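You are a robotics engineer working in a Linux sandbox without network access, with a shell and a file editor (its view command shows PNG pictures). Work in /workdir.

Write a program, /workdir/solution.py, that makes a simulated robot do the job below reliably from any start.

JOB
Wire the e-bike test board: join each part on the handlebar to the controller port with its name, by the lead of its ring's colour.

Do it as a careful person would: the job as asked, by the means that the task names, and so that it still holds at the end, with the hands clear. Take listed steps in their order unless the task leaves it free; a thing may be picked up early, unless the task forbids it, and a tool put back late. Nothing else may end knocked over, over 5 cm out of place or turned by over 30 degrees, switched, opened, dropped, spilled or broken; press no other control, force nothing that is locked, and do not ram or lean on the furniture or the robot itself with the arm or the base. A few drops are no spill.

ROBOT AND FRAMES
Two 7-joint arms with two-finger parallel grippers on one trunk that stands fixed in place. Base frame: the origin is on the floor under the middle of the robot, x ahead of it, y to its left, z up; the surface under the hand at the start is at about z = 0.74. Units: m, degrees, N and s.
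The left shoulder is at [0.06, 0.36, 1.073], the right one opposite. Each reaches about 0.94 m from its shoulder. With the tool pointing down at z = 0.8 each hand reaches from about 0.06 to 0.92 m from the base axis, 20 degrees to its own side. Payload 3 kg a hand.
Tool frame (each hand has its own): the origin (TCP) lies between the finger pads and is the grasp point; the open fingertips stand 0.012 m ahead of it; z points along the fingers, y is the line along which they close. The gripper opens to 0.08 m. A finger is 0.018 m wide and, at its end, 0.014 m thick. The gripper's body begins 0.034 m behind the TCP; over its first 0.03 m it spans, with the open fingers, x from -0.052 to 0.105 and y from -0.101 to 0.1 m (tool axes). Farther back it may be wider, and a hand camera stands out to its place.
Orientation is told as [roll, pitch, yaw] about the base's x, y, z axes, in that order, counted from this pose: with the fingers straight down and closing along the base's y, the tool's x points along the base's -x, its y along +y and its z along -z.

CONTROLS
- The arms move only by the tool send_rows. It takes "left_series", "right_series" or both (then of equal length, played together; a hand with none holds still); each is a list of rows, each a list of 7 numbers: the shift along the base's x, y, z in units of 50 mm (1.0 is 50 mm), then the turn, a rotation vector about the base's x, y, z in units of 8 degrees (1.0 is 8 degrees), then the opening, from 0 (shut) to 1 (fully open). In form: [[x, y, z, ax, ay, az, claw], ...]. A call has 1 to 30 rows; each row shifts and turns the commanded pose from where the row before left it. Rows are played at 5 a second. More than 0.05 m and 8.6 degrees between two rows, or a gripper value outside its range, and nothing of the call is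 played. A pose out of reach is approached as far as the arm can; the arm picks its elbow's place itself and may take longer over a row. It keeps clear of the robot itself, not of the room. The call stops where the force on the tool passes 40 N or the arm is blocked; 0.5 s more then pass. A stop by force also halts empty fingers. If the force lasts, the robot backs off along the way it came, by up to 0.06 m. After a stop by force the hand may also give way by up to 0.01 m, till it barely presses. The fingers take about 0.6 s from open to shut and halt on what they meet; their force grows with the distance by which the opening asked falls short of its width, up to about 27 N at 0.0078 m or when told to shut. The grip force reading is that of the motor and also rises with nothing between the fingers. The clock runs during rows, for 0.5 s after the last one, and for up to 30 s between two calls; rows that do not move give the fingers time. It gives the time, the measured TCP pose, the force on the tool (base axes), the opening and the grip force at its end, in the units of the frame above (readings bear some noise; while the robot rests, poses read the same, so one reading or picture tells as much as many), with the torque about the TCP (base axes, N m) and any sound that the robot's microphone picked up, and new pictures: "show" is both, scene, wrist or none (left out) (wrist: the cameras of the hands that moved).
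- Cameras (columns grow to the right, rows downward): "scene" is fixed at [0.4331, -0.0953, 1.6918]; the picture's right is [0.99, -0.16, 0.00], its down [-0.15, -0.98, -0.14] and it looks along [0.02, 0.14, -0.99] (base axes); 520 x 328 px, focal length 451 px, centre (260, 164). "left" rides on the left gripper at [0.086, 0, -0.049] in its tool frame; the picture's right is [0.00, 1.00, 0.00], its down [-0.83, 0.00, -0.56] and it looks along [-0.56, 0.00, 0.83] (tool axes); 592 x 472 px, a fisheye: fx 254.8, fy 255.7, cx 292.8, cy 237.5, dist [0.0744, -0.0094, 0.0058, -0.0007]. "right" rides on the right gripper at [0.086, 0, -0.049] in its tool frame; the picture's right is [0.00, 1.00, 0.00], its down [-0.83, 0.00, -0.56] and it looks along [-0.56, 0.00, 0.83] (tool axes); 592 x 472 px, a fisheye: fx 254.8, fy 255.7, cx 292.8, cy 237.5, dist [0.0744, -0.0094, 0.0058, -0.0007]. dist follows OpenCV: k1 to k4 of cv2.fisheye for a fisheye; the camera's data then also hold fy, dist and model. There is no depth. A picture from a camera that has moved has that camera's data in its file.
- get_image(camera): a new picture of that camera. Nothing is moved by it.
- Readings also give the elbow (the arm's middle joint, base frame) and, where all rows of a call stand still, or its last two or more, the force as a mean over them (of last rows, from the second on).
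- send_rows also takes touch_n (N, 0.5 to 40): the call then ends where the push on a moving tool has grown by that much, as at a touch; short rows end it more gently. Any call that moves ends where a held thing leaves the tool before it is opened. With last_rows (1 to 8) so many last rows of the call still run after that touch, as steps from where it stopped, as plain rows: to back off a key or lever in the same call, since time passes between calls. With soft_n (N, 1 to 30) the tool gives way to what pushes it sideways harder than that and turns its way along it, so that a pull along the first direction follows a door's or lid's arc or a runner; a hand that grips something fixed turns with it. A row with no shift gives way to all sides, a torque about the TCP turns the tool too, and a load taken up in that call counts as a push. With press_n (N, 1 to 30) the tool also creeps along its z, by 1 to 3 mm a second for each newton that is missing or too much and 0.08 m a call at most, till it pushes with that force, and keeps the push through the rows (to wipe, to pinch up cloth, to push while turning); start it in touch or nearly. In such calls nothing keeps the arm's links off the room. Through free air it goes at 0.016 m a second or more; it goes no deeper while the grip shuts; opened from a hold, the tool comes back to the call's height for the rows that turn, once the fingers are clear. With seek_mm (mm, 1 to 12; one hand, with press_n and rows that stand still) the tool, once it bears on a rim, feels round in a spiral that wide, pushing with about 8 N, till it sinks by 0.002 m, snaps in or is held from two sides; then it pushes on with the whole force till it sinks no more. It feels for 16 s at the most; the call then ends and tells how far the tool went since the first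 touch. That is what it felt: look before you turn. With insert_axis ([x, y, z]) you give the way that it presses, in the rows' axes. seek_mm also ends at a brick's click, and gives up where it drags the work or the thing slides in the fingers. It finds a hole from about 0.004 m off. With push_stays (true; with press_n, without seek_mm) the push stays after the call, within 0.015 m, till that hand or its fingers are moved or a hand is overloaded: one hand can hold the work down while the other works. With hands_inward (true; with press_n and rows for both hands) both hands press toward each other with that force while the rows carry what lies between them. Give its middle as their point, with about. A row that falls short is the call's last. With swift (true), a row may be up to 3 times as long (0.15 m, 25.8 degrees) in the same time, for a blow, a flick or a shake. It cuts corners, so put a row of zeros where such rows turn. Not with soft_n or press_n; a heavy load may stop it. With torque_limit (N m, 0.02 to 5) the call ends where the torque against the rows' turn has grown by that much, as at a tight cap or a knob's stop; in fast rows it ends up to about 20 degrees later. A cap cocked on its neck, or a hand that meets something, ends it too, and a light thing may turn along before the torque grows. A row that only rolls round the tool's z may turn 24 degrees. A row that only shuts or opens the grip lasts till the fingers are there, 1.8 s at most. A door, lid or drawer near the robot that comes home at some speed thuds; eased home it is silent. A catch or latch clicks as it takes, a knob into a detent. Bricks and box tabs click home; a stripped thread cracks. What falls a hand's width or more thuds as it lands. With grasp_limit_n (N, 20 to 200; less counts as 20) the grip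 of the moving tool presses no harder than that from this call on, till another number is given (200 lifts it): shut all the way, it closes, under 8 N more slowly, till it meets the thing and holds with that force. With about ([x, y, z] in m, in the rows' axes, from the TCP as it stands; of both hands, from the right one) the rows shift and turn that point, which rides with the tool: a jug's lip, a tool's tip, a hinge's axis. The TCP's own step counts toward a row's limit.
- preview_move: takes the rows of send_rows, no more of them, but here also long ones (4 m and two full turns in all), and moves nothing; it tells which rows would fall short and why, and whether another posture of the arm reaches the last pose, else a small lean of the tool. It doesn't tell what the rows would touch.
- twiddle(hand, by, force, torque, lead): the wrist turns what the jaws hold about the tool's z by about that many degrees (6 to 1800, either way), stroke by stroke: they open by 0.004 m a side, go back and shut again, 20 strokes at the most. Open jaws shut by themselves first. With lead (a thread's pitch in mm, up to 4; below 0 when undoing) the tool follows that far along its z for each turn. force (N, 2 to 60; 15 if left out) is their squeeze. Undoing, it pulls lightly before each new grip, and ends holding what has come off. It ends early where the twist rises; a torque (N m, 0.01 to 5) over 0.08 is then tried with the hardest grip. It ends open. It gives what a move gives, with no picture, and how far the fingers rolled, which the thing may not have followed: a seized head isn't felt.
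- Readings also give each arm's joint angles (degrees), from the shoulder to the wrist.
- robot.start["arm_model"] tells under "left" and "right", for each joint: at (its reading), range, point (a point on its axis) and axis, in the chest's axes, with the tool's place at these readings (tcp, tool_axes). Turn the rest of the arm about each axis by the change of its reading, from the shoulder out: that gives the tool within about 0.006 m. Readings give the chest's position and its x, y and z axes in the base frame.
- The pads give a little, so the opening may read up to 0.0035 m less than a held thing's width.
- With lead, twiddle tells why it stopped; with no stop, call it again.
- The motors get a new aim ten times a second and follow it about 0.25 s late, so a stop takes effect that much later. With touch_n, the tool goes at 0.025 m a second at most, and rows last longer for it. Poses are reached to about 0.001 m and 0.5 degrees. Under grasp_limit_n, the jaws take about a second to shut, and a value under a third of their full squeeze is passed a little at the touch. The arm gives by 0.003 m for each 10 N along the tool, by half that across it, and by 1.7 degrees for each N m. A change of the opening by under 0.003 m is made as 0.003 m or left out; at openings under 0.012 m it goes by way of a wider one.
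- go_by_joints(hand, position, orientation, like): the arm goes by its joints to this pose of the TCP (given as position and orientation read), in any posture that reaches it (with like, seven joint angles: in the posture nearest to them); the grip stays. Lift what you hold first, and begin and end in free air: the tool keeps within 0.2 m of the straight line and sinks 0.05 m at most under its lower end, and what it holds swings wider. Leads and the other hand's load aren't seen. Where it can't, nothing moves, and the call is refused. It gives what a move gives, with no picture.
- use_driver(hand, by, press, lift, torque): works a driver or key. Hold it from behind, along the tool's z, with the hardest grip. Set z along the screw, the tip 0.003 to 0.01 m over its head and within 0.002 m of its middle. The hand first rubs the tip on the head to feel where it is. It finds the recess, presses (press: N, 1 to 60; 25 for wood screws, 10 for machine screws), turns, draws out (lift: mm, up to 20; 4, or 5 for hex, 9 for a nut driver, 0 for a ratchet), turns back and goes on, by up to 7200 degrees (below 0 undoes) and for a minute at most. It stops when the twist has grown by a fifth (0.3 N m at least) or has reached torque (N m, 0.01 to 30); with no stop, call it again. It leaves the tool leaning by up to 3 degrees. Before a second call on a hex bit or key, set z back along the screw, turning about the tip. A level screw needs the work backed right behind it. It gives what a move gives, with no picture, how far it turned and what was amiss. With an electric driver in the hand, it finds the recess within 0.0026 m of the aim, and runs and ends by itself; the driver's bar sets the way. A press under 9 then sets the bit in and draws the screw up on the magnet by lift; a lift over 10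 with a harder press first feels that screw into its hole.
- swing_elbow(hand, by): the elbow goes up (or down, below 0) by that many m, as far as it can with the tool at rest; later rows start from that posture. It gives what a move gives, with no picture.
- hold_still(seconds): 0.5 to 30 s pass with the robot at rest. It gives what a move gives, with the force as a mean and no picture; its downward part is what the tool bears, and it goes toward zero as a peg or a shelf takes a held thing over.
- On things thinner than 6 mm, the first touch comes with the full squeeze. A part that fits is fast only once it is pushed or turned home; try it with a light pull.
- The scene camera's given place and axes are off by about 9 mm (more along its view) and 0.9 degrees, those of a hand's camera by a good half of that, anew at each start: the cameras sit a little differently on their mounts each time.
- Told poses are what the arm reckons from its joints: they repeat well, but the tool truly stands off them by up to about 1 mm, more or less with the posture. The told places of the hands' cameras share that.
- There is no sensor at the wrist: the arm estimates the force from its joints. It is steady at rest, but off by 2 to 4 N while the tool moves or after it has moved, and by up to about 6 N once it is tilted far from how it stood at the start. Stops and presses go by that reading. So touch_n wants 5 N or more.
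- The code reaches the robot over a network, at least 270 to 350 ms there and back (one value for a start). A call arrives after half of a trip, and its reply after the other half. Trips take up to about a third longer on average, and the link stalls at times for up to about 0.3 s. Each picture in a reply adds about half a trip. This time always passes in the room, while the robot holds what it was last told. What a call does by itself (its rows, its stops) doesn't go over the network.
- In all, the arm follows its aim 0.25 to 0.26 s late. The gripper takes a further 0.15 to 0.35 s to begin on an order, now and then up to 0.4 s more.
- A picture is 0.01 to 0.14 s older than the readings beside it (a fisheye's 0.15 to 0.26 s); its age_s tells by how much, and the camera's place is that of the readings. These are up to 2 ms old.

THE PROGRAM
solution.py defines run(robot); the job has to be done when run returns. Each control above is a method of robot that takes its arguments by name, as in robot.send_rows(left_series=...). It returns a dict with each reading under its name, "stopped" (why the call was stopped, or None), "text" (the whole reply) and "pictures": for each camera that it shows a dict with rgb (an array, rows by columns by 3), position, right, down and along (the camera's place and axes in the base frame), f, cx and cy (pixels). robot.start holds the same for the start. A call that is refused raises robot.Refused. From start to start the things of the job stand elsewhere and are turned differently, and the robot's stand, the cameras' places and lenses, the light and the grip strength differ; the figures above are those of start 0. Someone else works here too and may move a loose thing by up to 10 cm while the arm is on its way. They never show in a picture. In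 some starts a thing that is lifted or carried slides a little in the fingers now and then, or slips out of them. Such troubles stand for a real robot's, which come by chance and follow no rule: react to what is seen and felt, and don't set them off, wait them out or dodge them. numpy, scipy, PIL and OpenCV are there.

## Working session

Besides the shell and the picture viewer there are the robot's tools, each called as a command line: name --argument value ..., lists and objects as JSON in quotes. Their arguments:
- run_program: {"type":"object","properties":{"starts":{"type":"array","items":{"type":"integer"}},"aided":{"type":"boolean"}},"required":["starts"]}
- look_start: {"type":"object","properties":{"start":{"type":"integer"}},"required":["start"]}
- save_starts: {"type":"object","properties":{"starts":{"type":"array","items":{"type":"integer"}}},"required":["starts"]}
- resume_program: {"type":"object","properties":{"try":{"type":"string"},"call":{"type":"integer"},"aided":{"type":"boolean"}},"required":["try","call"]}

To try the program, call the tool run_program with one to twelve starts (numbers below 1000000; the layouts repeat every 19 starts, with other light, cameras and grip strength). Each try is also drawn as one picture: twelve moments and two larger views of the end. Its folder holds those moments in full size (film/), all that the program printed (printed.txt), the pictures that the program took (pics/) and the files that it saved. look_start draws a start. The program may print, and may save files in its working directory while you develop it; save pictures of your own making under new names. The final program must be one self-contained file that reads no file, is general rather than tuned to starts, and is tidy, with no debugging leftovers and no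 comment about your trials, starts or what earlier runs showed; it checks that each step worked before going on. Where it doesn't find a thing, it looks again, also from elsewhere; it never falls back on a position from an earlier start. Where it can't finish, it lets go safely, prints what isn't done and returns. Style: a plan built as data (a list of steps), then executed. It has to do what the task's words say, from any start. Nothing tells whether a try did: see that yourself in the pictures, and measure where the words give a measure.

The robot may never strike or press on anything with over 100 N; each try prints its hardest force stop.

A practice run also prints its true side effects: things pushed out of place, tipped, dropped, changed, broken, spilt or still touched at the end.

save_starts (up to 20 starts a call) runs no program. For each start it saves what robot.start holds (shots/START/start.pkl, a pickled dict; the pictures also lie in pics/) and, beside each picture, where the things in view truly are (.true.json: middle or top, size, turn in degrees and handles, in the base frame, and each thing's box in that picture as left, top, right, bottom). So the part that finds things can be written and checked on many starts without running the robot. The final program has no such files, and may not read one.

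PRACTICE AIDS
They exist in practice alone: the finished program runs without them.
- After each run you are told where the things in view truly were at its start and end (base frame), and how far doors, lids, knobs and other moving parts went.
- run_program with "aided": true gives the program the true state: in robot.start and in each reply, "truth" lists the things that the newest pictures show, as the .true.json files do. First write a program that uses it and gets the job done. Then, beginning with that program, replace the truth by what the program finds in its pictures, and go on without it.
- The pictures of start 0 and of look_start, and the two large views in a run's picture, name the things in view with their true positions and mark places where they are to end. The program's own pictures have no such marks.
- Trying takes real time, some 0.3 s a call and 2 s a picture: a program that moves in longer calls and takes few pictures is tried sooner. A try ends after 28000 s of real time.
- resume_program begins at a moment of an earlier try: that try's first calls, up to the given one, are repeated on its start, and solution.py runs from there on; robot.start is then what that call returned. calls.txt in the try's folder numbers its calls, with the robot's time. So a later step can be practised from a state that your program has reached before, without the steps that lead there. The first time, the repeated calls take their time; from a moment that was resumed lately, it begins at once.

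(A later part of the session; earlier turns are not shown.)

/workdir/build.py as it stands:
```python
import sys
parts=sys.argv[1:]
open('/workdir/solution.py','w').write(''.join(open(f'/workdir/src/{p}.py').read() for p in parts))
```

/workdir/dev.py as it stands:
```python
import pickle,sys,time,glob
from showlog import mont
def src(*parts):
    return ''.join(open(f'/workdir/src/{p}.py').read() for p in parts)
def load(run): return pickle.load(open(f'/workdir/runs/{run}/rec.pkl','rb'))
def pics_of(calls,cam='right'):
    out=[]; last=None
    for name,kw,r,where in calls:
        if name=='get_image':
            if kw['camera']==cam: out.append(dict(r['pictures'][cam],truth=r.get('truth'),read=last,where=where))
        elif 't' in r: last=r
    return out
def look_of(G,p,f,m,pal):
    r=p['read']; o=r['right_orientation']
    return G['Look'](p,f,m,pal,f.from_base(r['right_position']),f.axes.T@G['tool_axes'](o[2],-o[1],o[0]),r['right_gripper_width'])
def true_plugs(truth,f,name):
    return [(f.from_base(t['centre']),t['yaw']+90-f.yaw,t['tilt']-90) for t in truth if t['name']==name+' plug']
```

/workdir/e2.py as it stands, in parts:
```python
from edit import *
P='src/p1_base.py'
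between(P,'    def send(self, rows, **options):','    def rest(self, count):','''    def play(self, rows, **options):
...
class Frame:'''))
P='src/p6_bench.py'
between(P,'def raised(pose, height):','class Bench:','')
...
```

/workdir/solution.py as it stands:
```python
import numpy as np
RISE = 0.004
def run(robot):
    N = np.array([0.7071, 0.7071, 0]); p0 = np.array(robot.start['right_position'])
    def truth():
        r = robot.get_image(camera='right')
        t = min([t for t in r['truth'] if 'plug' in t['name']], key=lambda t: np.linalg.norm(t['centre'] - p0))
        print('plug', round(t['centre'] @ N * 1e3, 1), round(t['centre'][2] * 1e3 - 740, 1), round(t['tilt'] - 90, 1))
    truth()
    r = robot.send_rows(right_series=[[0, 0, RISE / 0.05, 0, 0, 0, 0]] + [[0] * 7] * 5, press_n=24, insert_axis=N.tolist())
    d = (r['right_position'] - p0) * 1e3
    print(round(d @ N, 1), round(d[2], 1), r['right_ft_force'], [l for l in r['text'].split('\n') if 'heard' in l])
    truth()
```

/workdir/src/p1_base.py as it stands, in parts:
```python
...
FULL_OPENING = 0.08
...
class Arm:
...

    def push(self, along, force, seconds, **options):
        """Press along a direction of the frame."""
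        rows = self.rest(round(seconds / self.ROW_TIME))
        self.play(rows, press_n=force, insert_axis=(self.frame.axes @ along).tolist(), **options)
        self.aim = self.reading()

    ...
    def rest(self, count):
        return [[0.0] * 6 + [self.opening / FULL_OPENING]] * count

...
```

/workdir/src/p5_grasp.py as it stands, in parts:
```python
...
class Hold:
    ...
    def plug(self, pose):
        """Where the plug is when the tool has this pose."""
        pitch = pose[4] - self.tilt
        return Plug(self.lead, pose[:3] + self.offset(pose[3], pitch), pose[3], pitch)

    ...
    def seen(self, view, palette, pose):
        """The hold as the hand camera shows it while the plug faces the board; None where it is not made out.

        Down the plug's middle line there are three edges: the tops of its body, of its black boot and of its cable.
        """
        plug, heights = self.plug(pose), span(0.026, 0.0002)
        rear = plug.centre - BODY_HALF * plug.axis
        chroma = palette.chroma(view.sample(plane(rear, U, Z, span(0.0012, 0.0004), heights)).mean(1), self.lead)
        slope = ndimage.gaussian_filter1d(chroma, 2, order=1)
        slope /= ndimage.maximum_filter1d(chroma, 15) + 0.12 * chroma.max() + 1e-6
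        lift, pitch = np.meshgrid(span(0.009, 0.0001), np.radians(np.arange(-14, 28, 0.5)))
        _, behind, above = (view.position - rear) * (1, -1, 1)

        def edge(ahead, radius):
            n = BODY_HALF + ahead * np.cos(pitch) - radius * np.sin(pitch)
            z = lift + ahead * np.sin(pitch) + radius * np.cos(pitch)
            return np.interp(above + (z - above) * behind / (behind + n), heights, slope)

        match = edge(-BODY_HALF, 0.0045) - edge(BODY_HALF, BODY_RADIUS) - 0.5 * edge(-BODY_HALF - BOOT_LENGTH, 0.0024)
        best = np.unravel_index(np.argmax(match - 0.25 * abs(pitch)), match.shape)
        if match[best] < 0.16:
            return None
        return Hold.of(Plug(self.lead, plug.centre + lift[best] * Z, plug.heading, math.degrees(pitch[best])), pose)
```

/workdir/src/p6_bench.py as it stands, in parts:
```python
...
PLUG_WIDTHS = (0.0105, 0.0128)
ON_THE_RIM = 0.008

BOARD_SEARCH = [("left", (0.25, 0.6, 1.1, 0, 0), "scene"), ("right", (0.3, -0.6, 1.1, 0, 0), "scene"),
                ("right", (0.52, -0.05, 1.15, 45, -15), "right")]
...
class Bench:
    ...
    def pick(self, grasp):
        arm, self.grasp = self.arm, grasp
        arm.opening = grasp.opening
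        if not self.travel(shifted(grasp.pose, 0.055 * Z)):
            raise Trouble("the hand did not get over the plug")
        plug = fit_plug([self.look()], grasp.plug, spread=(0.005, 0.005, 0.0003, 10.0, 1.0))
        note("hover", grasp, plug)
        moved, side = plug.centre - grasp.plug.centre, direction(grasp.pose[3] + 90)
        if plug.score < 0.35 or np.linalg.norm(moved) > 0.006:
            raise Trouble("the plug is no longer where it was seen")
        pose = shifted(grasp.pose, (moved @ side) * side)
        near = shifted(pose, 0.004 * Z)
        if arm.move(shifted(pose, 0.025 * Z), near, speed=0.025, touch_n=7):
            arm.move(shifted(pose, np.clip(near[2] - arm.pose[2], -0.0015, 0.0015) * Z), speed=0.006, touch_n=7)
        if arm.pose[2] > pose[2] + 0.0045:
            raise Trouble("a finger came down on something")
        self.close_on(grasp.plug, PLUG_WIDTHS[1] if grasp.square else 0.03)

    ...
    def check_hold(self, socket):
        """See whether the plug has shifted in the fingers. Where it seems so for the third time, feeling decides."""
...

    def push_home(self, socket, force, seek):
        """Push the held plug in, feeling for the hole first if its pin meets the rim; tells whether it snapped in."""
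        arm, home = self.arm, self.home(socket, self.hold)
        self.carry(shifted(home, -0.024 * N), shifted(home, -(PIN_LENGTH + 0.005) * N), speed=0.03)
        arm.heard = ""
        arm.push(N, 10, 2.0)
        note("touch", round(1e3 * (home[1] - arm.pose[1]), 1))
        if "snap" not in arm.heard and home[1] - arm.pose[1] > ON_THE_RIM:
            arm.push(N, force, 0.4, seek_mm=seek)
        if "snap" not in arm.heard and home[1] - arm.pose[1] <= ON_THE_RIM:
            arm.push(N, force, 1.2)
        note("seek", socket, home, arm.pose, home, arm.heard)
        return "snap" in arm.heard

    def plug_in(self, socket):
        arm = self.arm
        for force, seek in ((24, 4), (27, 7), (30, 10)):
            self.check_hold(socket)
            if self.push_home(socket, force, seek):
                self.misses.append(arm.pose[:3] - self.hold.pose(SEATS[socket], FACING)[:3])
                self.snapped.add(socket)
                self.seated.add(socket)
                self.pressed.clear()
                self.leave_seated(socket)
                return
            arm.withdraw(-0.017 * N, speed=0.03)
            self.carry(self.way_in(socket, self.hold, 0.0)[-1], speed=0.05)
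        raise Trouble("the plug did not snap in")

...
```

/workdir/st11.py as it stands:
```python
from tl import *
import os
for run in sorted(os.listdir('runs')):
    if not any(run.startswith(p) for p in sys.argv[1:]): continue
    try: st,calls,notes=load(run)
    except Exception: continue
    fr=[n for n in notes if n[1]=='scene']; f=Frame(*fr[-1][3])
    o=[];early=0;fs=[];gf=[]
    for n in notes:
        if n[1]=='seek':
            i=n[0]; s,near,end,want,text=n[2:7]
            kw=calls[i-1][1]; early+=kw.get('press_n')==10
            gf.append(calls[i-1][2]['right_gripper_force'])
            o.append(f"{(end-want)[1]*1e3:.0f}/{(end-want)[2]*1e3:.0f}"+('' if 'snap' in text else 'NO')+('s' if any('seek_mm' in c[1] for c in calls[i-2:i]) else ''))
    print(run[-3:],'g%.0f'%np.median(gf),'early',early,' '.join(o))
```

```bash
cd /workdir && rm p4_new.py && python - <<'E'
def sub(fn,a,b):
    s=open(fn).read(); assert s.count(a)==1,(fn,a); open(fn,'w').write(s.replace(a,b))
sub('src/p1_base.py','''    def push(self, along, force, seconds, **options):
        """Press along a direction of the frame."""
        rows = self.rest(round(seconds / self.ROW_TIME))
''','''    def push(self, along, force, seconds, rise=0.0, **options):
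        """Press along a direction of the frame. `rise` makes up for the hand's sagging under the push."""
        rows = self.rest(round(seconds / self.ROW_TIME))
        rows[0][2] = rise / 0.05
''')
sub('src/p1_base.py','''        return [[0.0] * 6 + [self.opening / FULL_OPENING]] * count''','''        return [[0.0] * 6 + [self.opening / FULL_OPENING] for _ in range(count)]''')
sub('src/p6_bench.py','def push_home(self, socket, force, seek):','def push_home(self, socket, force, seek, rise):')
sub('src/p6_bench.py','arm.push(N, force, 1.2)','arm.push(N, force, 1.2, rise)')
sub('src/p6_bench.py','''        for force, seek in ((24, 4), (27, 7), (30, 10)):
            self.check_hold(socket)
            if self.push_home(socket, force, seek):''','''        for force, seek, rise in PUSHES:
            self.check_hold(socket)
            if self.push_home(socket, force, seek, rise):''')
sub('src/p6_bench.py','''ON_THE_RIM = 0.008
''','''ON_THE_RIM = 0.008
PUSHES = [(24, 4, 0.0015), (27, 7, 0.004), (30, 10, 0.0025)]    # force (N), width of the search (mm), rise (m)
''')
sub('src/p6_bench.py','''        if plug.score < 0.35 or np.linalg.norm(moved) > 0.006:
''','''        confirmed = any(np.linalg.norm(other.plug.centre - grasp.plug.centre) < 0.003 for other in self.failed_grasps)
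        if plug.score < 0.35 or np.linalg.norm(moved) > (0.012 if confirmed else 0.006):
''')
sub('src/p5_grasp.py','if match[best] < 0.16:','if match[best] < 0.12:')
E
python build.py p1_base p2_board p3_read p4_leads p5_grasp p6_bench dev_rec && python -c "import ast;ast.parse(open('solution.py').read())"
```

```text
(no output)
```

run_program --starts '[323,98,202,327,700,701,702,703,704,705]' --aided true

```text
start 323: the program ran to its end; ended at 893 s after 391 calls; force stops 0; side effects: none; picture: runs/065_start323/film.png
truly, at the start (base frame, m): orange lead middle [0.502, -0.077, 0.743]; orange plug middle [0.378, 0.05, 0.746], turned 44.0 degrees; orange plug middle [0.626, -0.204, 0.746], turned -136.0 degrees; yellow lead middle [0.543, 0.039, 0.743]; yellow plug middle [0.42, 0.168, 0.746], turned 43.0 degrees; yellow plug middle [0.665, -0.09, 0.746], turned -137.0 degrees; green lead middle [0.43, -0.043, 0.743]; green plug middle [0.314, 0.092, 0.746], turned 40.0 degrees; green plug middle [0.545, -0.178, 0.746], turned -140.0 degrees; blue lead middle [0.475, -0.013, 0.743]; blue plug middle [0.349, 0.113, 0.746], turned 45.0 degrees; blue plug middle [0.601, -0.138, 0.746], turned -135.0 degrees; red lead middle [0.545, -0.037, 0.743]; red plug middle [0.416, 0.086, 0.746], turned 47.0 degrees; red plug middle [0.674, -0.159, 0.746], turned -133.0 degrees
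truly, at the end (base frame, m): orange lead middle [0.439, 0.086, 0.799]; orange plug middle [0.465, 0.218, 0.835], turned -45.0 degrees; orange plug middle [0.534, 0.075, 0.78], turned -45.0 degrees; yellow lead middle [0.471, 0.049, 0.796]; yellow plug middle [0.532, 0.15, 0.835], turned -45.0 degrees; yellow plug middle [0.506, 0.103, 0.779], turned -45.0 degrees; green lead middle [0.58, -0.038, 0.795]; green plug middle [0.599, 0.083, 0.835], turned -45.0 degrees; green plug middle [0.619, -0.01, 0.78], turned -45.0 degrees; blue lead middle [0.56, -0.039, 0.784]; blue plug middle [0.667, 0.016, 0.834], turned -44.0 degrees; blue plug middle [0.563, 0.046, 0.78], turned -45.0 degrees; red lead middle [0.604, -0.081, 0.793]; red plug middle [0.591, 0.018, 0.779], turned -45.0 degrees; red plug middle [0.734, -0.051, 0.835], turned -45.0 degrees
Setback with the red lead (plug_in): the plug has shifted too far in the fingers.
All five leads are wired.
real s 1645 cpu 55 sim 893.2

start 98: the program ran to its end; ended at 816 s after 366 calls; force stops 0; side effects: none; picture: runs/065_start98/film.png
truly, at the start (base frame, m): orange lead middle [0.577, -0.081, 0.743]; orange plug middle [0.448, 0.042, 0.746], turned 46.0 degrees; orange plug middle [0.705, -0.204, 0.746], turned -134.0 degrees; yellow lead middle [0.633, 0.019, 0.743]; yellow plug middle [0.511, 0.149, 0.746], turned 43.0 degrees; yellow plug middle [0.755, -0.11, 0.746], turned -137.0 degrees; green lead middle [0.509, -0.049, 0.743]; green plug middle [0.381, 0.074, 0.746], turned 46.0 degrees; green plug middle [0.637, -0.172, 0.746], turned -134.0 degrees; blue lead middle [0.53, -0.009, 0.743]; blue plug middle [0.406, 0.119, 0.746], turned 44.0 degrees; blue plug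 middle [0.654, -0.137, 0.746], turned -136.0 degrees; red lead middle [0.68, -0.077, 0.743]; red plug middle [0.586, 0.074, 0.747], turned 34.0 degrees; red plug middle [0.776, -0.228, 0.746], turned -146.0 degrees
truly, at the end (base frame, m): orange lead middle [0.51, 0.086, 0.8]; orange plug middle [0.536, 0.218, 0.835], turned -45.0 degrees; orange plug middle [0.605, 0.075, 0.78], turned -45.0 degrees; yellow lead middle [0.539, 0.05, 0.801]; yellow plug middle [0.603, 0.15, 0.835], turned -45.0 degrees; yellow plug middle [0.577, 0.103, 0.78], turned -45.0 degrees; green lead middle [0.652, -0.039, 0.797]; green plug middle [0.67, 0.083, 0.835], turned -45.0 degrees; green plug middle [0.69, -0.01, 0.78], turned -45.0 degrees; blue lead middle [0.631, -0.039, 0.786]; blue plug middle [0.737, 0.016, 0.835], turned -44.0 degrees; blue plug middle [0.633, 0.046, 0.78], turned -45.0 degrees; red lead middle [0.676, -0.082, 0.794]; red plug middle [0.805, -0.051, 0.835], turned -44.0 degrees; red plug middle [0.662, 0.018, 0.78], turned -45.0 degrees
All five leads are wired.
real s 1452 cpu 62 sim 815.7

start 202: the program ran to its end; ended at 937 s after 420 calls; force stops 0; side effects: none; picture: runs/065_start202/film.png
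truly, at the start (base frame, m): orange lead middle [0.507, -0.099, 0.743]; orange plug middle [0.377, 0.022, 0.746], turned 47.0 degrees; orange plug middle [0.636, -0.221, 0.746], turned -133.0 degrees; yellow lead middle [0.525, 0.059, 0.746]; yellow plug middle [0.39, 0.173, 0.746], turned 46.0 degrees; yellow plug middle [0.676, -0.033, 0.758], turned -112.0 degrees; green lead middle [0.441, -0.067, 0.743]; green plug middle [0.316, 0.06, 0.746], turned 45.0 degrees; green plug middle [0.566, -0.193, 0.746], turned -135.0 degrees; blue lead middle [0.591, -0.024, 0.746]; blue plug middle [0.486, 0.119, 0.746], turned -149.0 degrees; blue plug middle [0.721, -0.144, 0.746], turned 52.0 degrees; red lead middle [0.557, -0.076, 0.743]; red plug middle [0.443, 0.061, 0.746], turned 40.0 degrees; red plug middle [0.672, -0.212, 0.746], turned -140.0 degrees
truly, at the end (base frame, m): orange lead middle [0.436, 0.088, 0.8]; orange plug middle [0.465, 0.218, 0.835], turned -45.0 degrees; orange plug middle [0.534, 0.075, 0.78], turned -45.0 degrees; yellow lead middle [0.471, 0.051, 0.793]; yellow plug middle [0.506, 0.103, 0.78], turned -45.0 degrees; yellow plug middle [0.532, 0.15, 0.835], turned -45.0 degrees; green lead middle [0.583, -0.038, 0.795]; green plug middle [0.599, 0.083, 0.835], turned -45.0 degrees; green plug middle [0.619, -0.01, 0.78], turned -45.0 degrees; blue lead middle [0.56, -0.039, 0.786]; blue plug middle [0.667, 0.016, 0.835], turned -45.0 degrees; blue plug middle [0.563, 0.046, 0.78], turned -45.0 degrees; red lead middle [0.605, -0.082, 0.794]; red plug middle [0.734, -0.051, 0.835], turned -44.0 degrees; red plug middle [0.591, 0.018, 0.78], turned -45.0 degrees
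All five leads are wired.
real s 1672 cpu 76 sim 936.6

start 327: the program ran to its end; ended at 862 s after 385 calls; force stops 0; side effects: none; picture: runs/065_start327/film.png
truly, at the start (base frame, m): orange lead middle [0.553, -0.062, 0.743]; orange plug middle [0.428, 0.063, 0.746], turned 45.0 degrees; orange plug middle [0.679, -0.188, 0.746], turned -135.0 degrees; yellow lead middle [0.574, 0.039, 0.744]; yellow plug middle [0.459, 0.162, 0.746], turned 58.0 degrees; yellow plug middle [0.591, -0.121, 0.747], turned 165.0 degrees; green lead middle [0.495, -0.077, 0.743]; green plug middle [0.369, 0.049, 0.746], turned 45.0 degrees; green plug middle [0.621, -0.202, 0.746], turned -135.0 degrees; blue lead middle [0.546, -0.013, 0.743]; blue plug middle [0.42, 0.113, 0.746], turned 45.0 degrees; blue plug middle [0.672, -0.138, 0.746], turned -135.0 degrees; red lead middle [0.654, -0.021, 0.743]; red plug middle [0.541, 0.116, 0.747], turned 36.0 degrees; red plug middle [0.782, -0.144, 0.746], turned -130.0 degrees
truly, at the end (base frame, m): orange lead middle [0.521, 0.088, 0.798]; orange plug middle [0.536, 0.217, 0.835], turned -45.0 degrees; orange plug middle [0.605, 0.075, 0.78], turned -45.0 degrees; yellow lead middle [0.543, 0.049, 0.8]; yellow plug middle [0.603, 0.15, 0.835], turned -45.0 degrees; yellow plug middle [0.577, 0.103, 0.78], turned -45.0 degrees; green lead middle [0.647, -0.039, 0.796]; green plug middle [0.67, 0.083, 0.835], turned -45.0 degrees; green plug middle [0.69, -0.01, 0.78], turned -45.0 degrees; blue lead middle [0.63, -0.039, 0.788]; blue plug middle [0.737, 0.016, 0.835], turned -45.0 degrees; blue plug middle [0.633, 0.046, 0.78], turned -45.0 degrees; red lead middle [0.675, -0.082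, 0.796]; red plug middle [0.805, -0.051, 0.835], turned -45.0 degrees; red plug middle [0.662, 0.018, 0.78], turned -45.0 degrees
All five leads are wired.
real s 1591 cpu 63 sim 861.4

start 700: the program ran to its end; ended at 779 s after 346 calls; force stops 0; side effects: none; picture: runs/065_start700/film.png
truly, at the start (base frame, m): orange lead middle [0.447, -0.027, 0.743]; orange plug middle [0.321, 0.098, 0.746], turned 45.0 degrees; orange plug middle [0.573, -0.153, 0.746], turned -135.0 degrees; yellow lead middle [0.489, 0.081, 0.743]; yellow plug middle [0.361, 0.204, 0.746], turned 46.0 degrees; yellow plug middle [0.616, -0.042, 0.746], turned -134.0 degrees; green lead middle [0.379, -0.031, 0.743]; green plug middle [0.253, 0.094, 0.746], turned 45.0 degrees; green plug middle [0.505, -0.157, 0.746], turned -135.0 degrees; blue lead middle [0.44, 0.023, 0.743]; blue plug middle [0.314, 0.148, 0.746], turned 45.0 degrees; blue plug middle [0.566, -0.103, 0.746], turned -135.0 degrees; red lead middle [0.546, -0.014, 0.743]; red plug middle [0.407, 0.097, 0.746], turned 51.0 degrees; red plug middle [0.685, -0.125, 0.746], turned -129.0 degrees
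truly, at the end (base frame, m): orange lead middle [0.403, 0.122, 0.801]; orange plug middle [0.43, 0.253, 0.835], turned -45.0 degrees; orange plug middle [0.499, 0.11, 0.78], turned -45.0 degrees; yellow lead middle [0.432, 0.086, 0.8]; yellow plug middle [0.497, 0.186, 0.835], turned -45.0 degrees; yellow plug middle [0.471, 0.138, 0.78], turned -45.0 degrees; green lead middle [0.546, -0.003, 0.797]; green plug middle [0.564, 0.119, 0.835], turned -45.0 degrees; green plug middle [0.584, 0.025, 0.78], turned -45.0 degrees; blue lead middle [0.525, -0.004, 0.786]; blue plug middle [0.631, 0.051, 0.835], turned -45.0 degrees; blue plug middle [0.527, 0.082, 0.78], turned -45.0 degrees; red lead middle [0.569, -0.046, 0.794]; red plug middle [0.698, -0.016, 0.835], turned -45.0 degrees; red plug middle [0.556, 0.054, 0.78], turned -45.0 degrees
All five leads are wired.
real s 1375 cpu 50 sim 779.0

start 701: the program ran to its end; ended at 845 s after 367 calls; force stops 0; side effects: none; picture: runs/065_start701/film.png
truly, at the start (base frame, m): orange lead middle [0.529, -0.122, 0.744]; orange plug middle [0.4, 0.0, 0.746], turned 46.0 degrees; orange plug middle [0.644, -0.253, 0.746], turned -147.0 degrees; yellow lead middle [0.587, -0.008, 0.743]; yellow plug middle [0.465, 0.122, 0.746], turned 43.0 degrees; yellow plug middle [0.709, -0.137, 0.746], turned -137.0 degrees; green lead middle [0.472, -0.09, 0.744]; green plug middle [0.349, 0.034, 0.746], turned 39.0 degrees; green plug middle [0.589, -0.218, 0.747], turned -148.0 degrees; blue lead middle [0.497, -0.061, 0.743]; blue plug middle [0.369, 0.062, 0.746], turned 46.0 degrees; blue plug middle [0.626, -0.184, 0.746], turned -134.0 degrees; red lead middle [0.571, -0.064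, 0.743]; red plug middle [0.439, 0.055, 0.746], turned 48.0 degrees; red plug middle [0.703, -0.182, 0.746], turned -132.0 degrees
truly, at the end (base frame, m): orange lead middle [0.477, 0.05, 0.799]; orange plug middle [0.5, 0.182, 0.835], turned -45.0 degrees; orange plug middle [0.57, 0.039, 0.78], turned -45.0 degrees; yellow lead middle [0.505, 0.014, 0.798]; yellow plug middle [0.568, 0.115, 0.835], turned -45.0 degrees; yellow plug middle [0.541, 0.068, 0.78], turned -45.0 degrees; green lead middle [0.614, -0.073, 0.795]; green plug middle [0.635, 0.048, 0.835], turned -45.0 degrees; green plug middle [0.654, -0.045, 0.78], turned -45.0 degrees; blue lead middle [0.595, -0.074, 0.786]; blue plug middle [0.702, -0.019, 0.835], turned -45.0 degrees; blue plug middle [0.598, 0.011, 0.78], turned -45.0 degrees; red lead middle [0.64, -0.117, 0.795]; red plug middle [0.769, -0.087, 0.835], turned -45.0 degrees; red plug middle [0.626, -0.017, 0.78], turned -45.0 degrees
All five leads are wired.
real s 1512 cpu 59 sim 844.9

start 702: the program ran to its end; ended at 772 s after 350 calls; force stops 0; side effects: none; picture: runs/065_start702/film.png
truly, at the start (base frame, m): orange lead middle [0.544, -0.14, 0.743]; orange plug middle [0.42, -0.013, 0.746], turned 44.0 degrees; orange plug middle [0.669, -0.267, 0.746], turned -136.0 degrees; yellow lead middle [0.62, -0.066, 0.743]; yellow plug middle [0.494, 0.06, 0.746], turned 42.0 degrees; yellow plug middle [0.745, -0.191, 0.746], turned -135.0 degrees; green lead middle [0.467, -0.099, 0.743]; green plug middle [0.34, 0.026, 0.746], turned 45.0 degrees; green plug middle [0.593, -0.224, 0.746], turned -135.0 degrees; blue lead middle [0.508, -0.06, 0.743]; blue plug middle [0.384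, 0.066, 0.746], turned 45.0 degrees; blue plug middle [0.633, -0.187, 0.746], turned -135.0 degrees; red lead middle [0.577, 0.0, 0.743]; red plug middle [0.449, 0.123, 0.746], turned 46.0 degrees; red plug middle [0.704, -0.124, 0.746], turned -134.0 degrees
truly, at the end (base frame, m): orange lead middle [0.473, 0.052, 0.8]; orange plug middle [0.5, 0.182, 0.835], turned -45.0 degrees; orange plug middle [0.57, 0.039, 0.78], turned -45.0 degrees; yellow lead middle [0.503, 0.015, 0.797]; yellow plug middle [0.568, 0.115, 0.835], turned -45.0 degrees; yellow plug middle [0.541, 0.068, 0.779], turned -45.0 degrees; green lead middle [0.617, -0.073, 0.795]; green plug middle [0.635, 0.048, 0.835], turned -45.0 degrees; green plug middle [0.655, -0.045, 0.78], turned -45.0 degrees; blue lead middle [0.596, -0.074, 0.784]; blue plug middle [0.702, -0.019, 0.835], turned -45.0 degrees; blue plug middle [0.598, 0.011, 0.78], turned -45.0 degrees; red lead middle [0.645, -0.122, 0.793]; red plug middle [0.769, -0.087, 0.835], turned -45.0 degrees; red plug middle [0.626, -0.017, 0.78], turned -45.0 degrees
All five leads are wired.
real s 1414 cpu 53 sim 772.1

start 703: the program ran to its end; ended at 772 s after 350 calls; force stops 0; side effects: none; picture: runs/065_start703/film.png
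truly, at the start (base frame, m): orange lead middle [0.502, -0.077, 0.743]; orange plug middle [0.378, 0.05, 0.746], turned 44.0 degrees; orange plug middle [0.626, -0.204, 0.746], turned -136.0 degrees; yellow lead middle [0.543, 0.039, 0.743]; yellow plug middle [0.42, 0.168, 0.746], turned 43.0 degrees; yellow plug middle [0.665, -0.09, 0.746], turned -137.0 degrees; green lead middle [0.43, -0.043, 0.743]; green plug middle [0.314, 0.092, 0.746], turned 40.0 degrees; green plug middle [0.545, -0.178, 0.746], turned -140.0 degrees; blue lead middle [0.475, -0.013, 0.743]; blue plug middle [0.349, 0.113, 0.746], turned 45.0 degrees; blue plug middle [0.601, -0.138, 0.746], turned -135.0 degrees; red lead middle [0.545, -0.037, 0.743]; red plug middle [0.416, 0.086, 0.746], turned 47.0 degrees; red plug middle [0.674, -0.159, 0.746], turned -133.0 degrees
truly, at the end (base frame, m): orange lead middle [0.44, 0.085, 0.8]; orange plug middle [0.465, 0.218, 0.835], turned -45.0 degrees; orange plug middle [0.534, 0.075, 0.78], turned -46.0 degrees; yellow lead middle [0.469, 0.05, 0.8]; yellow plug middle [0.532, 0.15, 0.835], turned -45.0 degrees; yellow plug middle [0.506, 0.103, 0.78], turned -45.0 degrees; green lead middle [0.58, -0.038, 0.795]; green plug middle [0.599, 0.083, 0.835], turned -45.0 degrees; green plug middle [0.619, -0.01, 0.78], turned -45.0 degrees; blue lead middle [0.56, -0.039, 0.787]; blue plug middle [0.667, 0.016, 0.835], turned -45.0 degrees; blue plug middle [0.563, 0.047, 0.78], turned -45.0 degrees; red lead middle [0.605, -0.082, 0.794]; red plug middle [0.734, -0.051, 0.835], turned -45.0 degrees; red plug middle [0.591, 0.018, 0.78], turned -45.0 degrees
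All five leads are wired.
real s 1331 cpu 57 sim 771.8

start 704: the program ran to its end; ended at 787 s after 346 calls; force stops 0; side effects: none; picture: runs/065_start704/film.png
truly, at the start (base frame, m): orange lead middle [0.447, -0.027, 0.743]; orange plug middle [0.321, 0.098, 0.746], turned 45.0 degrees; orange plug middle [0.573, -0.153, 0.746], turned -135.0 degrees; yellow lead middle [0.494, 0.065, 0.743]; yellow plug middle [0.368, 0.19, 0.746], turned 45.0 degrees; yellow plug middle [0.62, -0.06, 0.746], turned -135.0 degrees; green lead middle [0.477, -0.109, 0.743]; green plug middle [0.345, 0.01, 0.746], turned 48.0 degrees; green plug middle [0.608, -0.229, 0.746], turned -132.0 degrees; blue lead middle [0.44, 0.023, 0.743]; blue plug middle [0.314, 0.148, 0.746], turned 45.0 degrees; blue plug middle [0.566, -0.103, 0.746], turned -135.0 degrees; red lead middle [0.507, 0.0, 0.743]; red plug middle [0.38, 0.125, 0.746], turned 45.0 degrees; red plug middle [0.633, -0.124, 0.746], turned -135.0 degrees
truly, at the end (base frame, m): orange lead middle [0.403, 0.121, 0.8]; orange plug middle [0.43, 0.253, 0.835], turned -45.0 degrees; orange plug middle [0.499, 0.11, 0.78], turned -45.0 degrees; yellow lead middle [0.433, 0.086, 0.799]; yellow plug middle [0.497, 0.186, 0.835], turned -45.0 degrees; yellow plug middle [0.471, 0.138, 0.78], turned -45.0 degrees; green lead middle [0.548, -0.003, 0.795]; green plug middle [0.564, 0.119, 0.835], turned -45.0 degrees; green plug middle [0.584, 0.025, 0.78], turned -45.0 degrees; blue lead middle [0.525, -0.004, 0.786]; blue plug middle [0.631, 0.051, 0.835], turned -45.0 degrees; blue plug middle [0.527, 0.082, 0.78], turned -45.0 degrees; red lead middle [0.57, -0.047, 0.794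]; red plug middle [0.699, -0.016, 0.835], turned -45.0 degrees; red plug middle [0.556, 0.053, 0.78], turned -45.0 degrees
All five leads are wired.
real s 1347 cpu 50 sim 786.7

start 705: the program ran to its end; ended at 975 s after 422 calls; force stops 0; side effects: none; picture: runs/065_start705/film.png
truly, at the start (base frame, m): orange lead middle [0.574, -0.065, 0.745]; orange plug middle [0.507, 0.099, 0.747], turned 22.0 degrees; orange plug middle [0.665, -0.217, 0.746], turned -142.0 degrees; yellow lead middle [0.554, 0.011, 0.744]; yellow plug middle [0.432, 0.14, 0.746], turned 41.0 degrees; yellow plug middle [0.664, -0.126, 0.747], turned -150.0 degrees; green lead middle [0.466, -0.101, 0.743]; green plug middle [0.336, 0.021, 0.746], turned 47.0 degrees; green plug middle [0.595, -0.223, 0.746], turned -133.0 degrees; blue lead middle [0.467, -0.01, 0.743]; blue plug middle [0.341, 0.115, 0.746], turned 45.0 degrees; blue plug middle [0.594, -0.135, 0.746], turned -135.0 degrees; red lead middle [0.6, -0.062, 0.743]; red plug middle [0.455, 0.037, 0.746], turned 50.0 degrees; red plug middle [0.743, -0.165, 0.746], turned -132.0 degrees
truly, at the end (base frame, m): orange lead middle [0.438, 0.086, 0.8]; orange plug middle [0.465, 0.218, 0.835], turned -45.0 degrees; orange plug middle [0.534, 0.075, 0.78], turned -45.0 degrees; yellow lead middle [0.469, 0.05, 0.802]; yellow plug middle [0.532, 0.15, 0.835], turned -46.0 degrees; yellow plug middle [0.506, 0.103, 0.78], turned -45.0 degrees; green lead middle [0.583, -0.039, 0.797]; green plug middle [0.599, 0.083, 0.835], turned -45.0 degrees; green plug middle [0.619, -0.01, 0.78], turned -45.0 degrees; blue lead middle [0.56, -0.039, 0.785]; blue plug middle [0.667, 0.016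, 0.835], turned -45.0 degrees; blue plug middle [0.563, 0.046, 0.78], turned -45.0 degrees; red lead middle [0.605, -0.082, 0.793]; red plug middle [0.734, -0.051, 0.835], turned -45.0 degrees; red plug middle [0.591, 0.018, 0.78], turned -45.0 degrees
Setback with the blue lead (take): no plug of it lies where the hand can take it.
All five leads are wired.
real s 1727 cpu 73 sim 975.0
```

```bash
cd /workdir; cp -r src src_bak6; python st11.py 065; python st12.py 065; python tl.py 065_start323 | grep -E "hold|seek|take" | cut -c1-150 | tail -32; python tl.py 065_start705 | grep -vE "hold|seek" | cut -c1-170 | sed -n 1,60p
```

```text
202 g27 early 0 -1/-0 1/0 1/0 -0/0 -0/1 0/1 0/0 1/-0 1/-0 -0/0
323 g28 early 0 -2/-0 -1/-0 -0/-1 -1/-0 0/-1 -1/-1 0/-1 -1/-0 -1/-2NO 1/-0 1/1
327 g40 early 0 1/-1 -2/1 0/0 1/-0 -1/-0 -0/1 0/0 0/0 -1/0 -0/1
700 g44 early 0 -1/0 0/0 1/-0 0/-0 -0/-0 0/0 1/-1 0/-0 0/-0 -0/0
701 g42 early 0 0/0 -1/0 -3/0 -0/0 1/-0 0/0 -0/-0 -1/0 1/-1 0/0
702 g33 early 0 -1/0 -1/-0 0/0 -1/0 0/0 -0/-0 1/-1 -1/1 1/0 -0/-0
703 g30 early 0 -1/0 -1/0 0/-0 -0/-1 0/-0 2/0 0/-0 -1/0 0/0 1/-1
704 g29 early 0 0/-0 -0/0 0/-0 -0/1 0/-0 0/-0 -0/-0 -0/-1 0/0 0/0
705 g34 early 0 -0/-0 -0/0 1/0 -0/0 0/-1 0/-0 -0/-1 0/-0 -0/0 -0/-0 -0/0
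t98 g26 early 0 1/0 -1/-1 1/0 -0/-0 0/-1 -0/-0 -0/0 -0/-0 -1/0 -1/-0
065_start323 271 3 [ 28.1   4.    4.    1.5 -16.5  -0.2   0.   -2.5  -0.5   0.9   0.2  -5.6  -1.4   0.2  -2.4  -8.8   2.5   0.3  -1.3  -2.3  -0.7  -1.1 -21.4   2.8]
ring 0 weak 0 29 pitch 1.1 1.7
    [  0.4 -15.   -0.2   0.1  -0.1   0.4   0.6] [0.8 0.7 0.6 0.2 1.2 0.8 1. ]
    [ 0.1 -5.5 -0.2 -0.2 -1.  -8.9  2.3] [0.3 0.6 0.5 0.2 1.5 0.9 1.5]
    [  0.2   0.   -0.1  -0.7  -1.7 -23.6   4. ] [0.3 0.8 0.4 0.1 1.8 1.  1.8]
ring 0 weak 1 22 pitch 1.6 2.6
    [  0.5 -15.1  -0.2   0.1  -0.3  -0.4   0.6] [0.9 0.7 0.8 0.2 1.  0.8 1.5]
    [ 0.1 -5.6 -0.3 -0.2 -1.4 -9.1  2.1] [0.6 0.6 0.6 0.2 1.7 0.6 1.8]
    [  0.1   0.1  -0.2  -0.8  -2.2 -23.9   4.1] [0.6 0.6 0.4 0.2 2.2 1.  1.9]
ring 1 weak 0 26 pitch 0.4 1.0
    [ -0.  -15.1   0.5   0.1  -0.3   0.5   0.6] [0.9 0.9 0.6 0.2 1.  0.9 0.7]
    [-0.1 -5.8  0.3 -0.2 -0.9 -9.1  2.2] [0.2 0.6 0.4 0.1 1.6 0.9 1.1]
    [ -0.   -0.3   0.2  -0.7  -1.2 -23.6   2.3] [0.2 0.5 0.4 0.2 2.4 0.9 1.1]
ring 1 weak 1 24 pitch 0.7 0.7
    [ -0.  -15.    0.2   0.1   0.    0.6   0.1] [0.7 0.8 0.7 0.2 1.2 1.  1.3]
    [-0.1 -5.8  0.1 -0.2 -0.6 -9.1  1.6] [0.3 0.7 0.4 0.2 1.9 0.7 1.7]
    [ -0.1  -0.1  -0.   -0.7  -0.9 -22.8   1.6] [0.2 0.7 0.5 0.2 2.6 1.4 2. ]
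  t7.5  #36 seek 4 end-want (2.6,-1.6,-0.4) SNAP 2s
#40 t96 take (2, 28.0) green
  #58 hold (5.0,9.0,p0) seen (9.8,p2) true (-0.0,9.5,8.1) p2
  t6.5  #61 seek 7 end-want (0.4,-0.7,-0.3) SNAP 2s
#65 t152 take (0, 20.0) orange
  #88 hold (4.4,9.0,p0) seen (10.1,p-3) true (-0.3,9.3,8.5) p1
  t5.9  #91 seek 1 end-want (0.5,-0.1,-0.8) SNAP 2s
#95 t222 take (0, 28.0) orange
  #112 hold (6.0,9.5,p0) seen (10.2,p-1) true (-0.0,10.6,8.2) p0
  t6.5  #115 seek 5 end-want (-0.1,-0.9,-0.1) SNAP 2s
#119 t275 take (3, 20.0) blue
  #142 hold (5.8,9.1,p-0) seen (9.9,p-0) true (-0.5,9.3,8.5) p1
  t5.3  #145 seek 2 end-want (-0.1,0.4,-0.7) SNAP 2s
#149 t346 take (3, 28.0) blue
  #167 hold (5.5,9.4,p0) unseen true (-0.2,10.0,8.7) p1
  t5.9  #170 seek 8 end-want (0.2,-0.8,-0.9) SNAP 2s
#174 t400 take (1, 20.0) yellow
  #214 hold (5.1,9.2,p0) seen (10.2,p-2) true (-0.7,8.9,8.3) p1
  t5.8  #217 seek 0 end-want (0.6,0.3,-0.7) SNAP 2s
#221 t510 take (1, 28.0) yellow
  #238 hold (6.9,9.5,p0) seen (11.1,p1) true (-0.7,12.6,9.2) p2
  t7.7  #241 seek 6 end-want (-0.1,-1.1,-0.4) SNAP 2s
#245 t562 take (4, 20.0) red
  #268 hold (5.4,8.9,p0) seen (12.2,p0) true (0.7,9.7,11.2) p4
  t5.6  #271 seek 3 end-want (0.3,-1.3,-2.3) NO 2s
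  #275 hold (5.5,12.2,p-0) seen (13.6,p-2) true (-0.4,6.6,10.9) p2
#296 t685 take (4, 20.0) red
  #310 hold (6.1,9.7,p-0) seen (10.4,p-2) true (0.3,10.5,9.2) p0
  t5.2  #313 seek 3 end-want (0.2,0.6,-0.4) SNAP 2s
#317 t741 take (4, 28.0) red
  #334 hold (6.4,10.3,p0) seen (10.9,p-1) true (0.1,11.7,9.5) p1
  t6.0  #337 seek 9 end-want (-0.3,0.7,1.2) SNAP 2s
   names [1 0 4 2 3] 1.18
  #19 sv 22222  
#19 t32 take (2, 20.0) green
  #21 hover sq (206,-181,16,2,20) o22 c0.0 fit (212,-181,6,2,-1)0.67 true (214,-181,6,2,0)
#40 t98 take (2, 28.0) green
  #49 sv 22122  found (339,-144,6,7,0)0.77 true (340,-144,7,7,0)
  #51 hover sq (333,-144,16,7,28) o22 c0.0 fit (340,-144,6,7,-1)0.72 true (340,-144,7,7,0)
#65 t153 take (0, 20.0) orange
  #74 sv 22022  found (258,-128,6,-5,0)0.75 (-75,-15,6,157,0)0.76 true (-76,-15,7,157,0) (259,-127,6,-7,0)
  #76 hover sq (252,-127,16,-5,20) o22 c0.0 fit (259,-128,6,-6,-1)0.90 true (259,-127,6,-7,0)
#95 t228 take (0, 28.0) orange
  #103 sv 12022  found (221,-144,6,9,0)0.80 true (222,-144,7,9,0)
  #105 hover sq (216,-145,16,9,28) o22 c0.0 fit (222,-145,6,9,-1)0.87 true (222,-144,7,9,0)
#119 t282 take (3, 20.0) blue
  #128 sv 02022  found (150,-120,6,0,0)0.75 (-204,-122,6,-179,0)0.62 true (-205,-121,6,180,0) (151,-119,6,-0,0)
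  #130 hover sq (144,-120,16,0,20) o22 c0.1 fit (151,-120,6,-1,0)0.76 true (151,-119,6,-0,0)
  column -20
#149 t356 take (3, 28.0) blue
  #158 sv 02002  found true (-13,-257,-133,-129,-85)
  #166 sv 02002  found true (-13,-257,-133,-129,-85)
  #174 sv 02002  found true (-13,-257,-133,-129,-85)
  #183 sv 02002  
    #186 t438 send/withdraw (0,-44,49,90,20,-0) F(-1,2,0) w11.8  ['heard: pop']
  column -15
#205 t487 take (3, 28.0) blue
  #214 sv 02012  found (244,-131,6,19,0)0.83 true (245,-130,7,20,0)
  #216 hover sq (238,-133,16,19,28) o22 c0.0 fit (244,-131,6,20,-1)0.81 true (245,-130,7,20,0)
#230 t544 take (1, 20.0) yellow
  #239 sv 02002  found (-157,-39,6,176,0)0.78 (194,-62,6,-13,0)0.77 true (-158,-38,7,177,0) (195,-62,7,-13,-2)
  #241 hover pinch (194,-62,18,-13,0) o18 c1.8 fit (195,-62,6,-13,-1)0.93 true (195,-62,7,-13,-2)
  #256 sv 02002  found (300,-110,6,-1,0)0.71 (-49,-57,6,169,0)0.78 true (-49,-56,7,170,0) (301,-110,6,-2,0)
  #258 hover sq (294,-110,16,-1,20) o22 c0.0 fit (301,-110,6,-2,-1)0.89 true (301,-110,6,-2,0)
#277 t656 take (1, 28.0) yellow
  #285 sv 01002  found (179,-133,6,13,0)0.81 true (180,-133,7,14,0)
  #287 hover sq (173,-134,16,13,28) o22 c0.0 fit (177,-133,6,14,-1)0.88 true (180,-133,7,14,0)
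#301 t709 take (4, 20.0) red
  #310 sv 00002  found (280,-36,6,13,0)0.70 (-69,-96,6,-174,0)0.81 true (-69,-96,7,-174,0) (281,-36,7,12,0)
  #312 hover pinch (280,-36,13,13,0) o18 c1.4 fit (280,-36,6,12,-1)0.87 true (281,-36,7,12,0)
  #327 sv 00002  found (-32,-98,6,178,0)0.80 (321,-110,6,-0,0)0.71 true (-33,-98,7,178,0) (322,-110,6,-1,0)
  #329 hover sq (315,-110,16,-0,20) o22 c0.0 fit (321,-110,6,-1,-1)0.85 true (322,-110,6,-1,0)
  column -55
#348 t820 take (4, 28.0) red
  #356 sv 00001  found (250,-124,6,37,0)0.83 true (251,-124,7,38,0)
  #358 hover sq (245,-127,16,37,28) o22 c0.0 fit (251,-124,6,38,-1)0.87 true (251,-124,7,38,0)
   pressed 5 [-0.2  0.3 -0.4]
   pressed 6 [ 0.   0.3 -0.1]
   pressed 7 [ 0.1  0.3 -0.3]
   pressed 8 [-0.2  0.4 -0. ]
   pressed 9 [ 0.2  0.3 -0.3]
  #421 sv 00000  
```

```bash
cd /workdir && cat final.py && python final.py && wc -l solution.py && awk 'length>120' solution.py | wc -l; grep -nE "note\(|truth|pickle|open\(" solution.py; python -m pyflakes solution.py 2>&1 | head; md5sum solution.py
```

```text
import re
parts='p1_base p2_board p3_read p4_leads p5_grasp p6_bench'.split()
s=''.join(open(f'/workdir/src/{p}.py').read() for p in parts)
s=''.join(l for l in s.splitlines(True) if not re.match(r'\s*note\(',l))
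assert 'note(' not in s
open('/workdir/solution.py','w').write(s)
1455 solution.py
0
python3.13: No module named pyflakes
770b5476462c6fe37e060988cddd1c28  solution.py
```

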